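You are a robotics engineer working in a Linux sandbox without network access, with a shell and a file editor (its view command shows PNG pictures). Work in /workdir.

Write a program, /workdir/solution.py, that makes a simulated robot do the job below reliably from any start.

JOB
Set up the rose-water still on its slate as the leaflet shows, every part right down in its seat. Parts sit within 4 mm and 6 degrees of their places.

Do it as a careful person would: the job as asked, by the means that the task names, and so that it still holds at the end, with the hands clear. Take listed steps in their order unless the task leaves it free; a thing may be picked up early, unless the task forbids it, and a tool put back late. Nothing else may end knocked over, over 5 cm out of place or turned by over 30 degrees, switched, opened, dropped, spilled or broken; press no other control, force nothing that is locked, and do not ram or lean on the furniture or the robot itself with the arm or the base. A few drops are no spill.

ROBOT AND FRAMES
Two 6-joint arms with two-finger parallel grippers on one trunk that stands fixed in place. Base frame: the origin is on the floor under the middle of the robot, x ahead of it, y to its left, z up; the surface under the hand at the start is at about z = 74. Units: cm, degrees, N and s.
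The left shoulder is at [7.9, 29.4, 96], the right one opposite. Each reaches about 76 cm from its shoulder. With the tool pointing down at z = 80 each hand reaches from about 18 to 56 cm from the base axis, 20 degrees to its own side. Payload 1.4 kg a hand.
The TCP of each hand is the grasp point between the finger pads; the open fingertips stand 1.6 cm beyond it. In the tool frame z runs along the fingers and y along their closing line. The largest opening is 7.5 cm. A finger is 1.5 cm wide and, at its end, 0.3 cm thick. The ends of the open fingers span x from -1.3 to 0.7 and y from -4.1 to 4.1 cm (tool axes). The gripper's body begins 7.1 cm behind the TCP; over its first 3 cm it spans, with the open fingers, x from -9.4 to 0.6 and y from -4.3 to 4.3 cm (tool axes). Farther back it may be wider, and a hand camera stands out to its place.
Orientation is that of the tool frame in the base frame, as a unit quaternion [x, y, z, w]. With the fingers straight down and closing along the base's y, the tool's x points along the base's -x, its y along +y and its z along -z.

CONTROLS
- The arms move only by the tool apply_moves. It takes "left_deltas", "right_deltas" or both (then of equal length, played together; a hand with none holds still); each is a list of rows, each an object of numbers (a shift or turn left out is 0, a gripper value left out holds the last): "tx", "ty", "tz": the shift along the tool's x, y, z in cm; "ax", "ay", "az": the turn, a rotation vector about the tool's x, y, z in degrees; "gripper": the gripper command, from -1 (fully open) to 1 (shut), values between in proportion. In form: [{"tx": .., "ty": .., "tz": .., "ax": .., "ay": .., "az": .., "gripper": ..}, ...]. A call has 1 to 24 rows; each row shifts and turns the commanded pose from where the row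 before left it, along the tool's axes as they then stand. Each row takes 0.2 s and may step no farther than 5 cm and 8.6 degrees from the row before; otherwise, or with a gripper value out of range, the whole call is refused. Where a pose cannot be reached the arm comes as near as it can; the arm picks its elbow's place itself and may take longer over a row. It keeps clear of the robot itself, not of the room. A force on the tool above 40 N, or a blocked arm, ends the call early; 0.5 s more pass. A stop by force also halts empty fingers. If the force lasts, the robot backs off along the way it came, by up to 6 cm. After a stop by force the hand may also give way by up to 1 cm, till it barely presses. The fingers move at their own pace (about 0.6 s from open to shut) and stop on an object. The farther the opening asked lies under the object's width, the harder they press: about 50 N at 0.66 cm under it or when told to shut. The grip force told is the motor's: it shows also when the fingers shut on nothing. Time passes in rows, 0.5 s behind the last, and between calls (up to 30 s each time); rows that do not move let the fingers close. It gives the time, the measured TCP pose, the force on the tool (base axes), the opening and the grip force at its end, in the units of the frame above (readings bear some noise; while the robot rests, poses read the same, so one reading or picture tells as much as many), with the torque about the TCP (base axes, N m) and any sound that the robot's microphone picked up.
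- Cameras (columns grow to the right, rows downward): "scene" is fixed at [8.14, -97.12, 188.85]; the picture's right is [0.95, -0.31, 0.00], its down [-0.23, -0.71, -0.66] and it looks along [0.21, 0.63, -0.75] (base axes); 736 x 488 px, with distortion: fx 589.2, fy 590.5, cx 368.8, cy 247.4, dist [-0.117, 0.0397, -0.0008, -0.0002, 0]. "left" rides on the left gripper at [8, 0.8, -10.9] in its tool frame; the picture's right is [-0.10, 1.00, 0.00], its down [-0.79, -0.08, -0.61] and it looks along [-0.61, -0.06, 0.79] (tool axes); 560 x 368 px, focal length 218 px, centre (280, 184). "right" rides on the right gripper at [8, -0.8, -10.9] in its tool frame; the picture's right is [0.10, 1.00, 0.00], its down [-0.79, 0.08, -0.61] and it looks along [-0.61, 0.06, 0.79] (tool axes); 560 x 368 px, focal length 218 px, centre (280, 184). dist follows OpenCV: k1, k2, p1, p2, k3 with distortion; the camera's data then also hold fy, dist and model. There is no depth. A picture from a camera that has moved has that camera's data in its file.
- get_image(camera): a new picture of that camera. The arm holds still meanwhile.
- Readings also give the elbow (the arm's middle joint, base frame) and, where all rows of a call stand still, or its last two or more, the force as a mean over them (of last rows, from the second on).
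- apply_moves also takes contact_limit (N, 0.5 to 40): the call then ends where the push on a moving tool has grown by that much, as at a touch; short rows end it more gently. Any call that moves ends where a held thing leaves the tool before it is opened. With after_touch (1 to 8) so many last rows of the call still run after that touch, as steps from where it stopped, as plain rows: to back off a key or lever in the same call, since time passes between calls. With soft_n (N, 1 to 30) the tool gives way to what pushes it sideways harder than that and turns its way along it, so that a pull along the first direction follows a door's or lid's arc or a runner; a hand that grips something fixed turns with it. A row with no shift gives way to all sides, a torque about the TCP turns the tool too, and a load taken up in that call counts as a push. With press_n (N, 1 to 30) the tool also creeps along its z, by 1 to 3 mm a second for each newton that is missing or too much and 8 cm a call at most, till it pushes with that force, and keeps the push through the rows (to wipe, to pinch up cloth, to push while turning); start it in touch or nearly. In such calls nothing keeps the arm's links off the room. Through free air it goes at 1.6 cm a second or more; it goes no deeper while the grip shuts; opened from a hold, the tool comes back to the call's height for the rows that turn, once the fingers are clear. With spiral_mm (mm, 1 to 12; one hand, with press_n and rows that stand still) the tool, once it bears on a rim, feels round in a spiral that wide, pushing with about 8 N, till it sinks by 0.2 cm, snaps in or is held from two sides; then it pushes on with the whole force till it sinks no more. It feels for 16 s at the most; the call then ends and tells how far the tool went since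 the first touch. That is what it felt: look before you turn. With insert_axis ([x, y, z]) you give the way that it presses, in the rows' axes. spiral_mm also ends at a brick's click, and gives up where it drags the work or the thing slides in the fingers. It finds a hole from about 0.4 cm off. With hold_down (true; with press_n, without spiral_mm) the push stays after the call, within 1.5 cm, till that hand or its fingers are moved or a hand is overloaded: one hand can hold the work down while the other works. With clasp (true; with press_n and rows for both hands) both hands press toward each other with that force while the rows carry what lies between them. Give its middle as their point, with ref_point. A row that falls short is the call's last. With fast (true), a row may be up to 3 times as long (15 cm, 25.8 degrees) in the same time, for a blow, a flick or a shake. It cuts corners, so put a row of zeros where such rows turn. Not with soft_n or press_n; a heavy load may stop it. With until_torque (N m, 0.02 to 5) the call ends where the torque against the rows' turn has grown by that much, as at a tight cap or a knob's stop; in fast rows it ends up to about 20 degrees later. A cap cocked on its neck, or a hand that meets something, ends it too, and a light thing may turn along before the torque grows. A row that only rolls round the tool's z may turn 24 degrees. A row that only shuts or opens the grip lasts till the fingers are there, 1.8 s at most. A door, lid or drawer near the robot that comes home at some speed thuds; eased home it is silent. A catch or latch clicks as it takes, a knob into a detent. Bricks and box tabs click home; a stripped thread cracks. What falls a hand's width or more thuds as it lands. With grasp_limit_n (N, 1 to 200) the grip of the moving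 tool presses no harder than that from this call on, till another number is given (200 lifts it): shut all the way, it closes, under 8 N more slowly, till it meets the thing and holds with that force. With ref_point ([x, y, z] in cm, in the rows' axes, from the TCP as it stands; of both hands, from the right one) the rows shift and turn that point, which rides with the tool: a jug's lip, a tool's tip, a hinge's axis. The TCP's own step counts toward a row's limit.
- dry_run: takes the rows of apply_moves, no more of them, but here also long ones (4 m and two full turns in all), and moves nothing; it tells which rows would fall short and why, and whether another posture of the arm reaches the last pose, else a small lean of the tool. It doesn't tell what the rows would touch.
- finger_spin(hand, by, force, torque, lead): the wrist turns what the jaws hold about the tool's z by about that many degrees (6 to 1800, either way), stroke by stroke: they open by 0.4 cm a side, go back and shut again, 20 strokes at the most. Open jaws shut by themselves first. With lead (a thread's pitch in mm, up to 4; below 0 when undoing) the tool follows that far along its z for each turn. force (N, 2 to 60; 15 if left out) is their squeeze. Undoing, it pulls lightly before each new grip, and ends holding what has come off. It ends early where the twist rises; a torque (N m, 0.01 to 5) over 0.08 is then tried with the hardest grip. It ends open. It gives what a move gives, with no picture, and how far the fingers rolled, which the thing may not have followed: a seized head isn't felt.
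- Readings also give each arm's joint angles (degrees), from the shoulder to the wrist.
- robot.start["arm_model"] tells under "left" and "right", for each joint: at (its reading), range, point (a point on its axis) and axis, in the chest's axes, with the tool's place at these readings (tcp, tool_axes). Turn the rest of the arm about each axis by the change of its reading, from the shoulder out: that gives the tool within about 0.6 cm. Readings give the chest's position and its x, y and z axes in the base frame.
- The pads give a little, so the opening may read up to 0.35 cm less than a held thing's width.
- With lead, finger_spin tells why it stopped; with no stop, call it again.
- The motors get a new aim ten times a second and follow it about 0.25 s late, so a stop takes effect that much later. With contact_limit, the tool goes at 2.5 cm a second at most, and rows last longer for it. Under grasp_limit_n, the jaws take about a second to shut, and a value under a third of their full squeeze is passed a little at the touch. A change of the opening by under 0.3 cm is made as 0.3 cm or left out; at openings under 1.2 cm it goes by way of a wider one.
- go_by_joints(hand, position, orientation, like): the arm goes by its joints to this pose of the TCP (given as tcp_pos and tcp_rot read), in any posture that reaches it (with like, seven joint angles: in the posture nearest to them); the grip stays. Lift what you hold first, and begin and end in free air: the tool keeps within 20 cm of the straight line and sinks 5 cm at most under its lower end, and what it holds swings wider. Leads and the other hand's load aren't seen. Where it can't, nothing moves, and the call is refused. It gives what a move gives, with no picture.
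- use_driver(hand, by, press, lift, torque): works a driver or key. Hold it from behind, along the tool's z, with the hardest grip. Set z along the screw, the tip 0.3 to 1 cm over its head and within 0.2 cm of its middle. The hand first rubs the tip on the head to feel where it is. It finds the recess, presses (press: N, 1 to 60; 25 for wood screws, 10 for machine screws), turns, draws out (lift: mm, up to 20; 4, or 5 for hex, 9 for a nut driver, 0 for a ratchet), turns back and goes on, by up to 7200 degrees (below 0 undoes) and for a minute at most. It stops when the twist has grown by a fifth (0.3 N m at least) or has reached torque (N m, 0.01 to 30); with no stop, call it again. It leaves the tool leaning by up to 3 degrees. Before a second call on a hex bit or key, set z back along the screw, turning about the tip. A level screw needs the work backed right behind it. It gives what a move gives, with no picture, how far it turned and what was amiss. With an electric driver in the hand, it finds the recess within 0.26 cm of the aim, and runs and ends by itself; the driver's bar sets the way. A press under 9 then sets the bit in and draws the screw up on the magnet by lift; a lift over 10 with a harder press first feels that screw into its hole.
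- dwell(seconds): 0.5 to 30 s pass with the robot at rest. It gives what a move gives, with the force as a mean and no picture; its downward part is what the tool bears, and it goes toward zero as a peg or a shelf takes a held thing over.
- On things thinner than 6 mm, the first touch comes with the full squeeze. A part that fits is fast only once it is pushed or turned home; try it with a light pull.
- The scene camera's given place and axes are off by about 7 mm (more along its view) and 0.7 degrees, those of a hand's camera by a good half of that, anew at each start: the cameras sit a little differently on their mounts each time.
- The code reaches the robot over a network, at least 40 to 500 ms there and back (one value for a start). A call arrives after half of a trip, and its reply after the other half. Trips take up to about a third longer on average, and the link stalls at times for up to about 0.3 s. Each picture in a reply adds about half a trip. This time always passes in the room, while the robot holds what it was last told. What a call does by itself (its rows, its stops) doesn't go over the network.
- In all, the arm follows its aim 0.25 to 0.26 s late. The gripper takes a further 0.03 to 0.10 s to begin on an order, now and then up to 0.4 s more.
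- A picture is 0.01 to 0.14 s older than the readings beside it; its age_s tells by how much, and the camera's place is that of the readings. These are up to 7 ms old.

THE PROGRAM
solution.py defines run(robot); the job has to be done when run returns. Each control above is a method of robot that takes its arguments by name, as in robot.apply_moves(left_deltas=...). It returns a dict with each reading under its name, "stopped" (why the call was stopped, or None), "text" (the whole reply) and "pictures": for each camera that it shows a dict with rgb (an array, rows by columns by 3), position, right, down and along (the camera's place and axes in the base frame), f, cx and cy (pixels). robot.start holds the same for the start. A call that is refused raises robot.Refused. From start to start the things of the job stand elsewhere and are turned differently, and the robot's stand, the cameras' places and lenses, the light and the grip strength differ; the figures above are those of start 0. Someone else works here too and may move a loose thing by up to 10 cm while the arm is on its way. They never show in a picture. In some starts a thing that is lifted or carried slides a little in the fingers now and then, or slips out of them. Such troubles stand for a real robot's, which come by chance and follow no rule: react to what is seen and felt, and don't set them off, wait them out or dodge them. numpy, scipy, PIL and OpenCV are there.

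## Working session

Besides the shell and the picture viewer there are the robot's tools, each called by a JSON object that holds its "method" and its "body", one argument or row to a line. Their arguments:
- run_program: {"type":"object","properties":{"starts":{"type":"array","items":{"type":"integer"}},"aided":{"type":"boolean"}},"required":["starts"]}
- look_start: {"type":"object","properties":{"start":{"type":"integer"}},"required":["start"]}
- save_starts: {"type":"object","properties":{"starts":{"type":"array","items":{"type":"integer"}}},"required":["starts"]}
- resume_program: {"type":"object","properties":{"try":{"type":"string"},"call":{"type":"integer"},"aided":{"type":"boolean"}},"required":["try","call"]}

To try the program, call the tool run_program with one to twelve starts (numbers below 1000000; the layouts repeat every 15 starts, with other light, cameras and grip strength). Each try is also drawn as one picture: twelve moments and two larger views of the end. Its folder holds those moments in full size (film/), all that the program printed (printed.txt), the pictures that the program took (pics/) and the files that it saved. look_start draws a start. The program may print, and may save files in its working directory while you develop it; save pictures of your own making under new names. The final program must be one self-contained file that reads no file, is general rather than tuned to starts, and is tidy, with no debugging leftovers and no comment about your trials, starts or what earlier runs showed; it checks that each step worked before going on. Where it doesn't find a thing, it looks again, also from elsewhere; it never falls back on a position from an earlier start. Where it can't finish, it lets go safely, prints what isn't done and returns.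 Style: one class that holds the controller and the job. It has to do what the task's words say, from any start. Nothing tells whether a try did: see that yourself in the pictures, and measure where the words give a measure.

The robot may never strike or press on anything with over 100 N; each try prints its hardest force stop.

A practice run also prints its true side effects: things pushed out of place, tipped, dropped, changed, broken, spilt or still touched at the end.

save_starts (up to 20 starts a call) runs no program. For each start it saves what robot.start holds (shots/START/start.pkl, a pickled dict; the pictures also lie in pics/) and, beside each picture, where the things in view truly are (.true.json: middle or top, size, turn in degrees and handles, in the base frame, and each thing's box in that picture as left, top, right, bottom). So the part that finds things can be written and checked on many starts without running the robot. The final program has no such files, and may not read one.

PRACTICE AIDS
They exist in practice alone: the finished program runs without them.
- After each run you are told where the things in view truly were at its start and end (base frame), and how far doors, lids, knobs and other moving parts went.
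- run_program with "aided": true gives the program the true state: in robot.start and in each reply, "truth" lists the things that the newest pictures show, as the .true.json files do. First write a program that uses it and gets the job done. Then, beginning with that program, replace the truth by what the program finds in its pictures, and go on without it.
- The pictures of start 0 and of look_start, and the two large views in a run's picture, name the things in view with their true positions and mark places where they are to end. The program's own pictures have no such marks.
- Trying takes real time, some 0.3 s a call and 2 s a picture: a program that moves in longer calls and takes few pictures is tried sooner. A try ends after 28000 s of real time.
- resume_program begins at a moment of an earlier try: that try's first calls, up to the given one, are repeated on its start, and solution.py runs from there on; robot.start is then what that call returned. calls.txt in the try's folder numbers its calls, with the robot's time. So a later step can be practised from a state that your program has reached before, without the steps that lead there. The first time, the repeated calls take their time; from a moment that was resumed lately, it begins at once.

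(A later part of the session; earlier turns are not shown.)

```bash
cd /workdir && cat src/i_plan.py
```

```text
    # ----------------------------------------------------------------------------------------------- planning

    def balls(self, arm, q, width, held=None):
        """The balls of an arm in the base frame, for one posture or many; those of a held thing come last."""
        T, joints, _ = self.posture(arm, q)
        sets = [hand_balls(arm.side, width)]
        if held is not None:
            points = held.body.cloud[spread(held.body.cloud, 1.1)]
            sets.append(np.c_[carry(held.T, points), np.tile([0.15, 0.6], (len(points), 1))])
        sets = [np.concatenate([carry(T, b[:, :3]), np.broadcast_to(b[:, 3:], q.shape[:-1] + (len(b), 2))], -1)
                for b in sets]
        return np.concatenate([sets[0], link_balls(joints)] + sets[1:], -2)

    def world(self, *without):
        """The poses of the things that stand free, but for those named."""
        return {name: t.T for name, t in self.things.items() if t.T is not None and not t.holder and name not in without}

    def free_space(self, points, world, others=None, table=TABLE):
        """How far points are from the table, the robot's beam, the things of a world and some other balls."""
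        flat = points.reshape(-1, 3)
        d = np.minimum(np.where(flat[:, 0] > 25, flat[:, 2] - table, box_distance(flat, [25, -99, 0], [200, 99, table])),
                       box_distance(flat, [-30, -45, 0], [15, 45, 91]))
        low, high = flat.min(0), flat.max(0)
        for name, T in world.items():
            body = self.things[name].body
            if box_distance(carry(T, [body.centre])[0], low, high) < body.radius + 9:
                local = carry(inv(T), flat)
                bound = box_distance(local, body.low, body.high)
                near = bound < np.minimum(d, 8)
                bound[near] = body.distance(local[near])
                d = np.minimum(d, bound)
        if others is not None:
            near = box_distance(flat, others[:, :3].min(0), others[:, :3].max(0)) < 20
            d[near] = np.minimum(d[near], ball_distance(flat[near], others))
        return d.reshape(points.shape[:-1])

    def gaps(self, arm, q, width, world, held=None, others=None):
        """For postures q the gap round each ball of the arm, and the balls."""
        balls = self.balls(arm, q, width, held)
        gaps = self.free_space(balls[..., :3], world, None if others is None else others + ARMS_APART) - balls[..., 3]
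        for link in (ARM_BALLS - 3, ARM_BALLS - 2, ARM_BALLS - 1):
            own = norm(balls[..., :3] - balls[..., link, None, :3], axis=-1) - balls[..., 3] - 4
            own[..., HAND_BALLS:ARM_BALLS] = np.inf
            gaps = np.minimum(gaps, own)
        return gaps, balls

    def headroom(self):
        """The height up to which a missing thing may reach."""
        return TABLE + max([min(2 * thing.body.radius + 1, 12) for thing in self.missing()], default=0)

    def other_balls(self, arm):
        other = self.other(arm)
        balls = self.balls(other, other.q, other.width, other.held)
        return balls[np.r_[0:FINGER_BALLS:5, FINGER_BALLS:ARM_BALLS, ARM_BALLS:len(balls):4]]

    def tightness(self, arm, T, width, world, clash=np.inf):
        """The cost of the hand at the poses T with these openings; more than its fingers brushing a thing is a clash."""
        q = self.joints_for(arm, T)
        cost = np.where(np.isfinite(strain(q)), 0.0, np.inf)
        for w in np.unique(width):
            some = np.isfinite(cost) & (width == w)
            if some.any():
                gaps, balls = self.gaps(arm, q[some], w, world)
                worst = (gaps / balls[..., 4]).min(-1)
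                fits = (gaps > np.where(np.arange(ARM_BALLS) < FINGER_BALLS, -0.2, 0.2 * balls[..., 4])).all(-1)
                toll = 5 * np.maximum(1 - worst, 0) ** 2 + np.maximum(1 - worst / 3, 0) + 15 * (worst < 0.2)
                cost[some] = toll + np.where(fits, 0, clash)
        return cost

    def reach_costs(self, arm, grips, T, rise, wanted=True):
        """The cost of each grip on a part at T for the arm's joints alone, there and so much higher."""
        hands = T @ grips.T
        cost = np.full(hands.shape[:2], np.inf)
        up, half = hands[..., 2, :], opening(grips.gap) / 2
        lowest = np.min([up @ [x, 0, z, 1] - abs(up[..., 1]) * y - room for x, y, z, room in (
            (8.6, 0, -11.7, 1.6), (0, 4, -8.5, 1.6), (0.6, half, 1.55, 0), (0, half, 1.55, 0), (0.7, half + 2.5, -6, 0))], 0)
        some = wanted & np.isfinite(grips.cost) & (up[..., 2] < 0.3) & (lowest > TABLE)
        some &= (hands[..., :2, 2] * (hands[..., :2, 3] - arm.root[:2])).sum(-1) > -28
        cost[some] = sum(strain(self.joints_for(arm, pose(h * Z) @ hands[some])) for h in (0, rise)) / 2
        return cost + ((angle(hands[..., :3, 2], -Z) - 38) / 45) ** 2 + grips.cost / 2

    def grip_costs(self, arm, grips, T, rise, world, wanted=True):
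        """The full cost of each grip on a part at T, and the way by which the open hand comes and goes."""
        name, cost = grips.name, self.reach_costs(arm, grips, T, rise, wanted)
        ways = np.zeros(cost.shape + (3,))
        width = np.broadcast_to(opening(grips.gap), cost.shape)
        hands, without, within = T @ grips.T, {k: v for k, v in world.items() if k != name}, {**world, name: T}
        shut = np.broadcast_to(grips.gap, cost.shape)
        for lift, gap, things, share in ((0, width, within, 1), (0, shut, without, 0.5),
                                         (rise / 2, shut, without, 0.3), (rise, shut, without, 0.3)):
            some = np.isfinite(cost)
            cost[some] += share * self.tightness(arm, pose(lift * Z) @ hands[some], gap[some], things)
        some = np.isfinite(cost)
        options = np.array([unit(up * Z - back * hands[some][:, :3, 2]) for up, back in ((0, 1), (1, 1.001), (1, 0))])
        tight = np.array([np.max([self.tightness(arm, pose(far * way) @ hands[some], width[some], within) * share
                                  for far, share in ((1, 1), (2.5, 1), (APPROACH, 2))], axis=0) for way in options])
        cost[some] += tight.min(0) / 2
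        ways[some] = options[tight.argmin(0), np.arange(some.sum())]
        return cost, ways

    def fold(self, name, cost):
        """The least of the costs of grips that are alike by the part's symmetry."""
        return cost.reshape(STEPS[name].turns or SPINS, -1, cost.shape[1]).min(0)

    def transfer(self, name, source, target, world):
        """The best way to carry a part in one grip between two places, each a pose and the rise needed there."""
        best, grips, copies = None, self.things[name].grips, STEPS[name].turns or SPINS
        for arm in self.arms:
            usable = np.isfinite(sum(self.fold(name, self.reach_costs(arm, grips, *end)) for end in (source, target)))
            ends = []
            for end in (source, target):
                ends.append(self.grip_costs(arm, grips, *end, world, np.tile(usable, (copies, 1))))
                usable = usable & np.isfinite(self.fold(name, ends[-1][0]))
            total = sum(self.fold(name, cost) for cost, _ in ends)
            if total.min() < (best.cost if best else np.inf):
                first, kind = np.unravel_index(total.argmin(), total.shape)
                cost, ways = ends[0]
                take = min(range(first, SPINS, len(total)), key=lambda i: cost[i, kind])
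                best = Record(arm=arm, cost=total.min(), grip=grips.T[take, kind], gap=grips.gap[kind],
                              rough=grips.rough[kind], way=ways[take, kind], rise=source[1], finish=self.insert)
        return best

    def delivery(self, thing, T, rise):
        """How a thing, as it sits in the hand, is best turned at the pose T, and the open hand's way out; or None."""
        spins = ALL_ROUND[::SPINS // (STEPS[thing.name].turns or SPINS)]
        grips = Record(name=thing.name, T=spins @ inv(thing.T), gap=np.array([thing.holder.gap]), cost=0)
        cost, ways = self.grip_costs(thing.holder, grips, T, rise, self.world())
        return Record(spin=spins[cost.argmin(), 0], exit=ways[cost.argmin(), 0]) if np.isfinite(cost.min()) else None

    def seat_pose(self, name, ideal=False):
        """Where a part is to end: in line with the slate, on its base as that stands, will stand or ideally would."""
        def under(base):
            return self.things[base].T if base == SLATE or base in self.seated and not ideal else self.seat_pose(base, ideal)

        R = self.things[SLATE].T[:3, :3]
        if name == PIPE:
            a, b = carry(under(HELMET), [6.8 * Z])[0], carry(under(COIL), [11.8 * Z])[0]
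            x = unit(b - a + 5 * R[:, 2])
            y = unit(np.cross(R[:, 2], x))
            return pose((a + b) / 2 - 3.7 * R[:, 2], np.c_[x, y, np.cross(x, y)])
        base, seat, mouth = under(STEPS[name].base), STEPS[name].seat, STEPS[name].mouths[-1]
        return pose(carry(base, [seat[:3, 3] + mouth * Z])[0] - mouth * R[:, 2], R)

    def world_before(self, name):
        """The poses of the free things as they will be when it is a part's turn."""
        earlier = list(STEPS)[:list(STEPS).index(name)]
        return {**self.world(), **{part: self.seat_pose(part) for part in earlier if part not in self.seated}}

    def spots(self, thing, leaning, *worlds):
        """Poses for leaving a part at roomy places on the table, each with a cost; it may be left leaning, to fall."""
        cells = CELLS[(self.inland > thing.body.radius + 4) & (CELLS[:, 0] < 64) & (CELLS[:, :2] % 2 == 0).all(1)]
        room = np.min([self.free_space(cells + h * Z, {k: T for k, T in world.items() if k != thing.name}, table=0)
                       for h in (1, 6, 11) for world in worlds], axis=0) - thing.body.radius
        costs = np.maximum(6 - room, 0) / 2 + norm(cells - self.place(thing)[:3, 3], axis=1) / 60
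        order = [i for i in np.argsort(costs) if room[i] > 1.5]
        order = [order[k] for k in sorted(spread(cells[order], 8))[:24]]
        return [Record(T=pose(cells[i]) @ spin(23 * k + a) @ s.T, cost=2.5 + costs[i] + s.cost, rest=s.rest, steady=s.steady)
                for s in stances(thing.name, thing.body) if s.steady or leaning for k, i in enumerate(order)
                for a in range(0, 360, 60 if s.T[2, 2] < 0.99 or STEPS[thing.name].turns else 360)]

    def staging(self, thing, now, later, leaning=False):
        """The best first move of a part, in the world now, on a way by up to three spots to its seat later."""
        def costs(T, rise, *worlds):
            each = [sum(self.grip_costs(arm, thing.grips, T, rise, world)[0] for world in worlds) / len(worlds)
                    if worlds else self.reach_costs(arm, thing.grips, T, rise) + 1 for arm in self.arms]
            row = np.ravel([self.fold(thing.name, cost) for cost in each])
            return np.flatnonzero(np.isfinite(row)), row[np.isfinite(row)], len(row)

        def joined(holding):
            """For each spot the least sum of a grip's cost there and its given cost."""
            return np.array([(holding[grips] + cost).min(initial=np.inf) for grips, cost, _ in rows])

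        def merged(rows, extras):
            """For each grip the least of its costs in some rows, each with an extra."""
            holding = np.full(rows[0][2], np.inf)
            for (grips, cost, _), extra in zip(rows, extras):
                holding[grips] = np.minimum(holding[grips], cost + extra)
            return holding

        source, spots = (thing.T, self.rise(thing)), self.spots(thing, leaning, now, later)
        first = merged([costs(*source, now)], [0])
        last = merged([costs(self.seat_pose(thing.name), STEPS[thing.name].clear, later)], [0])
        if not spots or np.isinf(first.min() + last.min()):
            return None
        rows, checked = [costs(spot.T, LIFT) for spot in spots], set()
        tolls, steady, rest = map(np.array, zip(*[(spot.cost, spot.steady, spot.rest) for spot in spots]))
        while len(checked) < 60:
            holding = last
            for _ in range(3):
                onward = np.where(steady, joined(holding), np.inf)
                fallen = [onward[rest == k].min(initial=np.inf) + 4 for k in range(rest.max() + 1)]
                onward = np.where(steady, onward, np.take(fallen, rest)) + tolls
                holding = np.minimum(last, merged(rows, onward))
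            totals = joined(first) + onward
            if len(checked) > 12 and min(totals[list(checked)]) < totals.min() + 3:
                totals[[i not in checked for i in range(len(spots))]] = np.inf
            best = totals.argmin()
            if np.isinf(totals[best]):
                return None
            if best in checked:
                plan = self.transfer(thing.name, source, (spots[best].T, LIFT), now)
                plan.total, plan.finish = totals[best], partial(self.set_down, T=spots[best].T)
                return plan
            rows[best] = costs(spots[best].T, LIFT, *([now] if later is now else [now, later]))
            checked.add(best)
        return None

    def relay(self, thing, world):
        """The best way for one hand to pick a part up and pass it in the air to the other, which can seat it."""
        ends = (thing.T, self.rise(thing)), (self.seat_pose(thing.name), STEPS[thing.name].clear)
        grips, turns = thing.grips, Rotation.from_quat(self.rng.normal(size=(4000, 4))).as_matrix()
        places = pose(self.rng.uniform([33, -10, 92], [44, 10, 104], (len(turns), 3)), turns) @ pose(-thing.body.centre)
        plans = []
        for giver in self.arms:
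            sides = []
            for arm, end in zip((giver, self.other(giver)), ends):
                cost, ways = self.grip_costs(arm, grips, *end, world)
                some = np.unravel_index(np.argsort(cost + 6 * self.rng.random(cost.shape), axis=None)[:50], cost.shape)
                hand = hand_balls(arm.side, 4)[FINGER_BALLS % 4::4]
                sides.append(Record(arm=arm, grip=grips.T[some], gap=grips.gap[some[1]], way=ways[some], size=hand[:, 3],
                                    cost=cost[some] + 2 * strain(self.joints_for(arm, places[:, None] @ grips.T[some])),
                                    hand=carry(grips.T[some], hand[:, :3])))
            a, b = sides
            apart = (norm(a.hand[:, None, :, None] - b.hand[:, None], axis=-1) - a.size[:, None] - b.size).min((2, 3))
            total = a.cost[..., None] + b.cost[:, None] + np.where(apart > 6, 20 / apart, np.inf)
            least = total.min((1, 2))
            for n in np.argsort(least)[:min(np.isfinite(least).sum(), 60)]:
                i, j = np.unravel_index(total[n].argmin(), apart.shape)
                take, seat = (Record(arm=s.arm, grip=s.grip[k], gap=s.gap[k], way=s.way[k], rough=False,
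                                     cost=least[n], target=places[n]) for s, k in ((a, i), (b, j)))
                if self.can_meet(take, seat, {name: T for name, T in world.items() if name != thing.name}):
                    take.rise, take.finish = ends[0][1], partial(self.pass_on, plan=seat)
                    seat.way = -(seat.target @ seat.grip)[:3, 2]
                    plans.append(take)
                    break
        return min(plans, key=lambda plan: plan.cost, default=None)

    def can_meet(self, one, other, world):
        """Whether each of two hands has room to come to its grip, and to go, while the other is at its own."""
        for stays, moves in ((one, other), (other, one)):
            others = self.balls(stays.arm, self.joints_for(stays.arm, stays.target @ stays.grip), opening(stays.gap))
            q = self.joints_for(moves.arm, moves.target @ moves.grip @ pose(-np.linspace(0, APPROACH + 1, 4)[:, None] * Z))
            if np.isinf(strain(q).sum()) or self.gaps(moves.arm, q, opening(moves.gap), world, others=others)[0].min() < 1.5:
                return False
        return True

    def pinch(self, thing, world):
        """A makeshift grip on a part as it lies, bred from random hand poses; good only for laying it elsewhere."""
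        points, plans = carry(thing.T, surface(thing.body, self.rng)), []
        for arm in self.arms:
            heading = np.degrees(np.arctan2(*(points[0] - arm.root)[1::-1]))
            R = tool_turn(*self.rng.uniform([heading - 50, 0, -90], [heading + 50, 75, 90], (6000, 3)).T)
            T = pose(self.rng.choice(points, len(R)), R) @ pose(-Z)
            T = T[np.isfinite(strain(self.joints_for(arm, T)))][:200]
            cost, gap, slope = np.full((3, len(T)), np.inf)
            for size in np.linspace(1, 0.1, 90 * bool(len(T))):
                trial = T @ twist(size * self.rng.normal(size=(len(T), 6)) * np.repeat([0.5, 0.1], 3))
                span, centre, slip = pad_contacts(carry(inv(trial), points))
                trial = trial @ pose(centre[:, None] * Y)
                risk = slip / 2 + strain(self.joints_for(arm, trial))
                risk += self.tightness(arm, trial, opening(span.round()), world, 9)
                better = risk < cost
                T[better], gap[better], slope[better], cost[better] = (v[better] for v in (trial, span, slip, risk))
                order = np.argsort(cost)[np.arange(len(T)) % (len(T) - len(T) // 20)]
                T, gap, slope, cost = T[order], gap[order], slope[order], cost[order]
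            safe = slope < 45
            if safe.any():
                grips = Record(name=thing.name, T=inv(thing.T) @ T[None, safe], gap=gap[safe], cost=slope[safe])
                cost, ways = (values[0] for values in self.grip_costs(arm, grips, thing.T, self.rise(thing), world))
                plans += [Record(arm=arm, cost=cost[i], grip=grips.T[0, i], gap=grips.gap[i], way=ways[i], rough=True,
                                 rise=self.rise(thing), finish=self.put_aside) for i in np.flatnonzero(np.isfinite(cost))]
        return min(plans, key=lambda plan: plan.cost, default=None)

    def rise(self, thing):
        """How far a part has to be lifted straight up from where it is."""
        off = (thing.T - self.seat_pose(thing.name))[:3, 3]
        return max(LIFT, STEPS[thing.name].clear - off[2]) if norm(off[:2]) < 3 else LIFT

    def route(self, arm, goal):
        """Postures, one for each row, that take the arm to the goal clear of everything; None if there are none."""
        world, others = self.world(), self.other_balls(arm)
        nodes = [arm.q, goal]
        for T in self.posture(arm, np.array(nodes))[0]:
            inward = unit((arm.root - T[:3, 3]) * [1, 1, 0])
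            shifts = grid([0, 4, 9, 16, 26], [0, 7, 15, 25])[1:] @ [Z, inward]
            nodes += list(self.joints_for(arm, pose(np.vstack([shifts, -7 * T[:3, 2], -14 * T[:3, 2]])) @ T))
            nodes += list(self.joints_for(arm, np.array([
                pose(arm.root + turn(Z, a) @ [r, 0, z], tool_turn(a, angle(T[:3, 2], -Z)))
                for a in (-35, 0, 35) for r, z in ((27, 2), (36, 16))])))
        nodes = np.array([q for i, q in enumerate(nodes) if i < 2 or np.isfinite(strain(q))])
        gaps, balls = self.gaps(arm, nodes, arm.width, world, arm.held, others)
        room = gaps.min(1)
        keep = (room > 1) | (np.arange(len(nodes)) < 2)
        nodes, marks = nodes[keep], balls[keep][:, [0, HAND_BALLS - 3, HAND_BALLS], :3]
        lengths = norm(marks[:, None] - marks, axis=-1).max(-1) + 0.1 * abs(nodes[:, None] - nodes).max(-1)
        costs, tried = lengths * 1.4 + 3, {}
        for attempt in range(150):
            if attempt == 45:
                costs = np.array([[c if (i, j) in tried else 4 * c for j, c in enumerate(row)] for i, row in enumerate(costs)])
            before = dijkstra(np.where(np.isfinite(costs), costs, 0), indices=0, return_predecessors=True)[1]
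            chain = [1]
            while chain[0] > 0:
                chain.insert(0, before[chain[0]])
            if chain[0] < 0:
                return None
            legs = list(zip(chain, chain[1:]))
            if all(leg in tried for leg in legs):
                return self.pace(arm, *map(np.concatenate, zip(*[tried[leg] for leg in legs])))
            for i, j in set(legs) - set(tried):
                t = np.linspace(0, 1, int(lengths[i, j] / 1.2) + 3)
                path = nodes[i] + t[:, None] * (nodes[j] - nodes[i])
                gaps, balls = self.gaps(arm, path, arm.width, world, arm.held, others)
                gap, least = gaps.min(1), np.ones(len(t))
                for end, away in ((0, t), (1, 1 - t)):
                    if end in (i, j):
                        least = np.minimum(least, room[end] - 0.15 + 0.06 * away * lengths[i, j])
                low = (balls[..., 2] - balls[..., 3]).min(1)
                toll = 1 + 12 * np.maximum(1 - gap / 4, 0) ** 2 + 0.6 * (low < TABLE + 14) + 8 * (low < self.headroom())
                costs[i, j] = lengths[i, j] * toll.mean() + 3 if (gap >= least).all() else np.inf
                tried[i, j] = path, gap
        return None

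    def pace(self, arm, path, gap):
        """Spaces postures along a path for rows: slow where room is short and toward both ends."""
        T = forward(arm, path)[0]
        shift = norm(np.diff(T[:, :3, 3], axis=0), axis=1)
        swing = np.degrees(Rotation.from_matrix((inv(T[:-1]) @ T[1:])[:, :3, :3]).magnitude())
        run = np.cumsum(np.maximum(shift, swing * 0.55))
        speed = np.clip(np.minimum(0.8 * gap[1:], 0.9 + 0.35 * np.minimum(run, run[-1] - run)), 0.8, 3.2)
        rows = np.r_[0, np.cumsum(np.diff(run, prepend=0) / speed + 1e-6)]
        at = np.linspace(0, rows[-1], int(rows[-1]) + 2)[1:]
        return np.array([np.interp(at, rows, q) for q in path.T]).T

    def viewpoints(self, arm, target, elevations, distances, others, across=None):
        """Postures from which the camera has a free look at a point, best first; best across the given direction."""
        world = self.world()
        heading, elevation, far, aside = grid(np.arange(-120, 121, 12), elevations, distances, [-25, 0, 25]).T
        R = tool_turn(heading + aside, 90 - elevation - 15)
        rays = tool_turn(heading, 90 - elevation)[..., 2]
        eyes = target - far[:, None] * rays
        q = self.joints_for(arm, pose(eyes - R @ arm.mount[:3, 3], R))
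        cost = strain(q) + far / 12 + abs(aside) / 100 + abs(elevation - elevations[0]) / 40
        if across is not None:
            cost += 3 * (unit(rays[:, :2]) @ unit(across[:2])) ** 2
        some = np.argsort(cost)[:min(np.isfinite(cost).sum(), 260)]
        q, cost = q[some], cost[some]
        if not len(q):
            return q
        gaps, balls = self.gaps(arm, q, 0.5, world, others=others)
        room = np.where(balls[..., 2] > self.headroom(), gaps, 0).min(1)
        line = target + np.linspace(0.14, 1, 14)[:, None] * (eyes[some, None] - target)
        beside = {name: T for name, T in world.items() if norm(T[:2, 3] - target[:2]) > 2}
        sight = self.free_space(line, beside, others).min(1)
        cost += np.where(room > 2.5, np.maximum(5 - room, 0) / 2, np.inf) + 1.2 * np.maximum(2 - sight, 0)
        return q[np.argsort(cost)[:np.isfinite(cost).sum()]]
```

```bash
cd /workdir && cat src/j_move.py src/f_class.py src/z_run.py
```

```text
    # ------------------------------------------------------------------------------------------------- moving

    def send(self, arm, rows, **options):
        """Plays rows; after a stop the arm's aim is set anew to where it rests."""
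        try:
            reply = self.read(self.robot.apply_moves(**{arm.name + '_deltas': rows}, **options))
            stopped = reply['stopped'] or 'out of reach' in reply['text'] and 'it fell short'
        except self.robot.Refused as refusal:
            stopped = refusal
        if stopped:
            self.read(self.robot.dwell(seconds=1))
            arm.aim = arm.q - arm.lag[:, 0] - self.droop(arm, arm.q)
            arm.lag_doubt[:, 0, 0] += 1
            T = forward(arm, arm.aim)[0]
            with suppress(self.robot.Refused):
                self.read(self.robot.go_by_joints(
                    hand=arm.name, position=T[:3, 3].tolist(), like=np.insert(arm.aim, 2, 0).tolist(),
                    orientation=Rotation.from_matrix(T[:3, :3]).as_quat().tolist()))
            raise Setback(f'the {arm.name} arm was stopped: {stopped}')

    def drive(self, arm, aims):
        """Leads the arm's aim through postures, one for each row."""
        chain = [arm.aim]
        for aim in np.clip(aims, LOWEST - 2.5, HIGHEST + 2.5):
            size = untwist(inv(forward(arm, chain[-1])[0]) @ forward(arm, aim)[0])
            count = int(max(norm(size[:3]) / 4.2, np.degrees(norm(size[3:])) / 7.2)) + 1
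            chain += list(np.linspace(chain[-1], aim, count + 1)[1:])
        T = forward(arm, np.array(chain))[0]
        steps = [untwist(move) for move in inv(T[:-1]) @ T[1:]]
        rows = [dict(zip(('tx', 'ty', 'tz', 'ax', 'ay', 'az'), np.r_[s[:3], np.degrees(s[3:])].tolist())) for s in steps]
        for first in range(0, len(rows), 24):
            self.send(arm, rows[first:first + 24])
        arm.aim = chain[-1]

    @staticmethod
    def droop(arm, q, push=0):
        """How far the weight of what the hand holds bends each joint, where its seat bears so many newtons."""
        if not arm.held:
            return 0
        T, points, axes = forward(arm, q)
        levers = carry(T @ arm.held.T, [arm.held.body.centre]) - points
        return (axes * np.cross(levers, 0.01 * (push - WEIGHTS.get(arm.held.name, 0.3)) * Z)).sum(1) / STIFFNESS

    def follow(self, arm, path, push=None):
        """Takes the arm through postures, each joint aimed ahead by its sag and drag, which free moves teach.

        A move that may meet something has a downward push in newtons for each posture.
        """
        aims, slid, start = [], np.zeros(6), arm.q
        lag = np.clip(start - arm.aim - self.droop(arm, start), arm.lag @ [1, -1.5], arm.lag @ [1, 1.5])
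        for move, q, load in zip(np.diff(np.vstack([start, path]), axis=0), path, push or [0] * len(path)):
            slid = np.where(slid * move < 0, move, slid + move)
            lag = lag + (arm.lag[:, 0] - np.sign(move) * arm.lag[:, 1] - lag) * np.minimum(abs(move) / 0.1, 1)
            aims.append(q - lag - self.droop(arm, q, load))
        self.drive(arm, aims)
        self.jolt(arm, push is not None)
        arm.lag_doubt[:, 0, 0] += 0.002 + (0.012 * abs(path[-1] - start).max()) ** 2
        arm.lag_doubt[:, 1, 1] += 0.0003
        for j in np.flatnonzero((push is None) & (abs(slid) > 0.5)):
            slope, doubt = np.array([1, -np.sign(slid[j])]), arm.lag_doubt[j]
            gain = doubt @ slope / (slope @ doubt @ slope + 0.02)
            miss = arm.q[j] - path[-1][j] + lag[j] - slope @ arm.lag[j]
            arm.lag[j] = np.clip(arm.lag[j] + gain * miss, [-5, 0.05], [5, 1.6])
            doubt -= np.outer(gain, slope @ doubt)

    def postures(self, arm, poses):
        path = self.joints_for(arm, np.array(poses))
        if not (abs(path - (LOWEST + HIGHEST) / 2) < (HIGHEST - LOWEST) / 2 + 3).all():
            raise Setback(f'the {arm.name} hand can\'t reach there')
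        return path

    def glide(self, arm, T, speed=0.7, push=None):
        """Takes the hand straight to the pose T, by so many cm a row; there it may push down with some newtons."""
        start = self.hand(arm)
        move = untwist(inv(start) @ T)
        count = int(max(norm(move[:3]), 14 * norm(move[3:])) / speed) + 2
        shares = list(1 - (1 - np.arange(1, count + 1) / count) ** 1.3) + [1, 1] * bool(push)
        path = self.postures(arm, [start @ twist(move * share) for share in shares])
        self.follow(arm, path, push and [0] * count + [push / 2, push])

    def travel(self, arm, goal):
        path = self.route(arm, goal)
        if path is None:
            raise Setback(f'no clear way for the {arm.name} arm')
        self.follow(arm, path)

    def open_to(self, arm, width):
        if abs(arm.width - width) > 0.3:
            self.send(arm, [{'gripper': float(1 - width / 3.75)}])

    def around_root(self, arm, heading, far, height, pitch, aim=None):
        """The posture with the hand so far out toward a heading, which counts outward from straight ahead."""
        p = arm.root + turn(Z, arm.side * heading) @ [far, 0, height - arm.root[2]]
        return self.joints_for(arm, pose(p, tool_turn(arm.side * (heading if aim is None else aim), pitch)))

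    def park(self, arm):
        goal = self.around_root(arm, 25, 26, 101, 15)
        if abs(arm.q - goal).max() > 5:
            self.travel(arm, goal)

# ---------------------------------------------------------------------------------------------------- the job

def sigmas(shift, degrees):
    """The covariance of a twist with these spreads, given for all three axes or for each."""
    return np.diag(np.r_[np.broadcast_to(shift, 3), np.radians(np.broadcast_to(degrees, 3))] ** 2)


ARM_ERRORS = [np.diag(np.radians([0.8, 0.8, 0.8, 3.5, 3.5, 2.5]) ** 2),
              np.diag(np.radians([0.05, 0.06, 0.1, 0.5, 0.7, 0.3]) ** 2),
              sigmas(0.9, 0.9), sigmas(0.07, 0.22), sigmas(0.35, 0.45)]
WANDER = slice(18, 24)


class Setback(Exception):
    """A step didn't go as planned."""


class StillBuilder:
    """Sees, plans and moves for the whole job."""

    def __init__(self, robot):
        self.robot = robot
        self.rng = np.random.default_rng(1)
        self.fingers = {side: make_finger(side) for side in (1, -1)}
        self.palm = solid(box('black', (-9.6, 1), (-6.4, 6.4), (-11, -6)))
        self.things = {name: Record(name=name, body=body, T=None, holder=None, misses=0, at=slice(60 + 6 * i, 66 + 6 * i))
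                       for i, (name, body) in enumerate(make_bodies().items())}
        for name in STEPS:
            self.things[name].grips = make_grips(name, self.things[name].body)
        self.arms = [Record(name=name, side=side, root=np.array([6, 30 * side, 96.0]), at=slice(at, at + 30),
                            held=None, gap=0, table=[], seen_at=np.eye(4), lag=np.c_[np.zeros(6), DRAG],
                            lag_doubt=np.array([np.diag([1, s ** 2]) for s in DRAG_SPREAD]))
                     for name, side, at in (('left', 1, 0), ('right', -1, 30))]
        self.x = np.zeros(60 + 6 * len(self.things))
        self.P = block_diag(*ARM_ERRORS * 2, np.zeros((len(self.x) - 60,) * 2))
        self.seated, self.inland, self.lost = [], None, {}
        self.read(robot.start)
        for arm in self.arms:
            arm.aim = arm.q
            arm.mount = inv(forward(arm, arm.q)[0]) @ self.camera_reading(robot.start['pictures'][arm.name])

    # ------------------------------------------------------------------------------------------ what is known
    # The state holds five sixes for each arm (joint offsets, joint give under load, the base's place, a slowly
    # wandering rest and the camera's mount) and a twist for each thing, which rides with the hand that holds it.

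    def read(self, reply):
        for arm in self.arms:
            turned = Rotation.from_quat(reply[arm.name + '_tcp_rot']).as_matrix()
            arm.q = backward(arm, pose(reply[arm.name + '_tcp_pos'], turned))
            if np.isnan(arm.q).any():
                arm.q = np.delete(np.array(reply[arm.name + '_joint angles'], float), 2)
            arm.width = reply[arm.name + '_grip_width']
        return reply

    @staticmethod
    def camera_reading(picture):
        axes = np.array([picture['right'], picture['down'], picture['along']], float).T
        return pose(picture['position'], Rotation.from_matrix(axes).as_matrix())

    def other(self, arm):
        return self.arms[arm is self.arms[0]]

    def posture(self, arm, q):
        """The hand's true pose at joint readings q, and the true points and axes of the joints."""
        offsets, give, base, wander, _ = self.x[arm.at].reshape(5, 6)
        T, points, axes = forward(arm, q + np.degrees(offsets + give * burden(arm, q)))
        base = twist(base, arm.root)
        return base @ T @ twist(wander), carry(base, points), axes

    def hand(self, arm):
        return self.posture(arm, arm.q)[0]

    def joints_for(self, arm, T):
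        """The joint readings at which the hand truly has the poses T."""
        offsets, give, base, wander, _ = self.x[arm.at].reshape(5, 6)
        q = backward(arm, inv(twist(base, arm.root)) @ T @ inv(twist(wander)))
        q = np.where(q[..., 2:3] > FOREARM_BEND + 7, q, np.nan) - np.degrees(offsets)
        return q - np.degrees(give * burden(arm, q))

    def hand_link(self, arm, q):
        """The hand's pose, and its twist in the base frame for each change of the state."""
        T, points, axes = self.posture(arm, q)
        joints = np.c_[np.cross(points, axes), axes].T
        A = np.zeros((6, len(self.x)))
        A[:, arm.at][:, :24] = np.hstack([joints, joints * burden(arm, q), adjoint(pose(arm.root)), adjoint(T)])
        return T, A

    def linked(self, parent, T, at):
        """The pose and twists of something that sits at T on a parent, with its own twist in the state."""
        T, A = parent[0] @ T @ twist(self.x[at]), parent[1].copy()
        A[:, at] = adjoint(T)
        return T, A

    def parent_link(self, arm):
        return self.hand_link(arm, arm.q) if arm else (np.eye(4), np.zeros((6, len(self.x))))

    def place(self, thing):
        return self.hand(thing.holder) @ thing.T if thing.holder else thing.T

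    def settle_state(self):
        for thing in self.things.values():
            if thing.T is not None:
                thing.T = thing.T @ twist(self.x[thing.at])
            self.x[thing.at] = 0

    def belief(self):
        """A copy of the whole estimate, to go back to."""
        return self.x.copy(), self.P.copy(), [t.T for t in self.things.values()], [arm.seen_at for arm in self.arms]

    def believe(self, belief):
        self.x, self.P = belief[0].copy(), belief[1].copy()
        for thing, T in zip(self.things.values(), belief[2]):
            thing.T = T
        for arm, T in zip(self.arms, belief[3]):
            arm.seen_at = T

    def put(self, thing, T, covariance):
        """Starts a thing's estimate afresh."""
        thing.T, thing.misses = T, 0
        self.P[thing.at], self.P[:, thing.at] = 0, 0
        self.loosen(thing, covariance)

    def loosen(self, thing, covariance):
        self.P[thing.at, thing.at] += covariance

    def jolt(self, arm, scale):
        """Allows for the play in an arm's joints, which a touch shifts without the readings showing it."""
        self.P[arm.at, arm.at][WANDER, WANDER] += sigmas(0.08, 0.25) * scale ** 2

    def hand_over(self, thing, arm):
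        """From now on the thing rides with that arm's hand, or with none."""
        T, A = self.linked(self.parent_link(thing.holder), thing.T, thing.at)
        parent = self.parent_link(arm)
        F = np.eye(len(self.x))
        F[thing.at] = adjoint(inv(T)) @ (A - parent[1])
        self.P = F @ self.P @ F.T
        for hand in filter(None, (thing.holder, arm)):
            hand.held = thing if hand is arm else None
            hand.lag_doubt[:, 0, 0] += 0.1
        thing.T, thing.holder = inv(parent[0]) @ T, arm

    def learn(self, A, error, noise):
        """Takes in a measurement that is off by the error and changes by A with the state."""
        gain = self.P @ A.T @ inv(A @ self.P @ A.T + noise)
        self.x += gain @ error
        self.P = self.P - gain @ A @ self.P


def run(robot):
    StillBuilder(robot).work()
```

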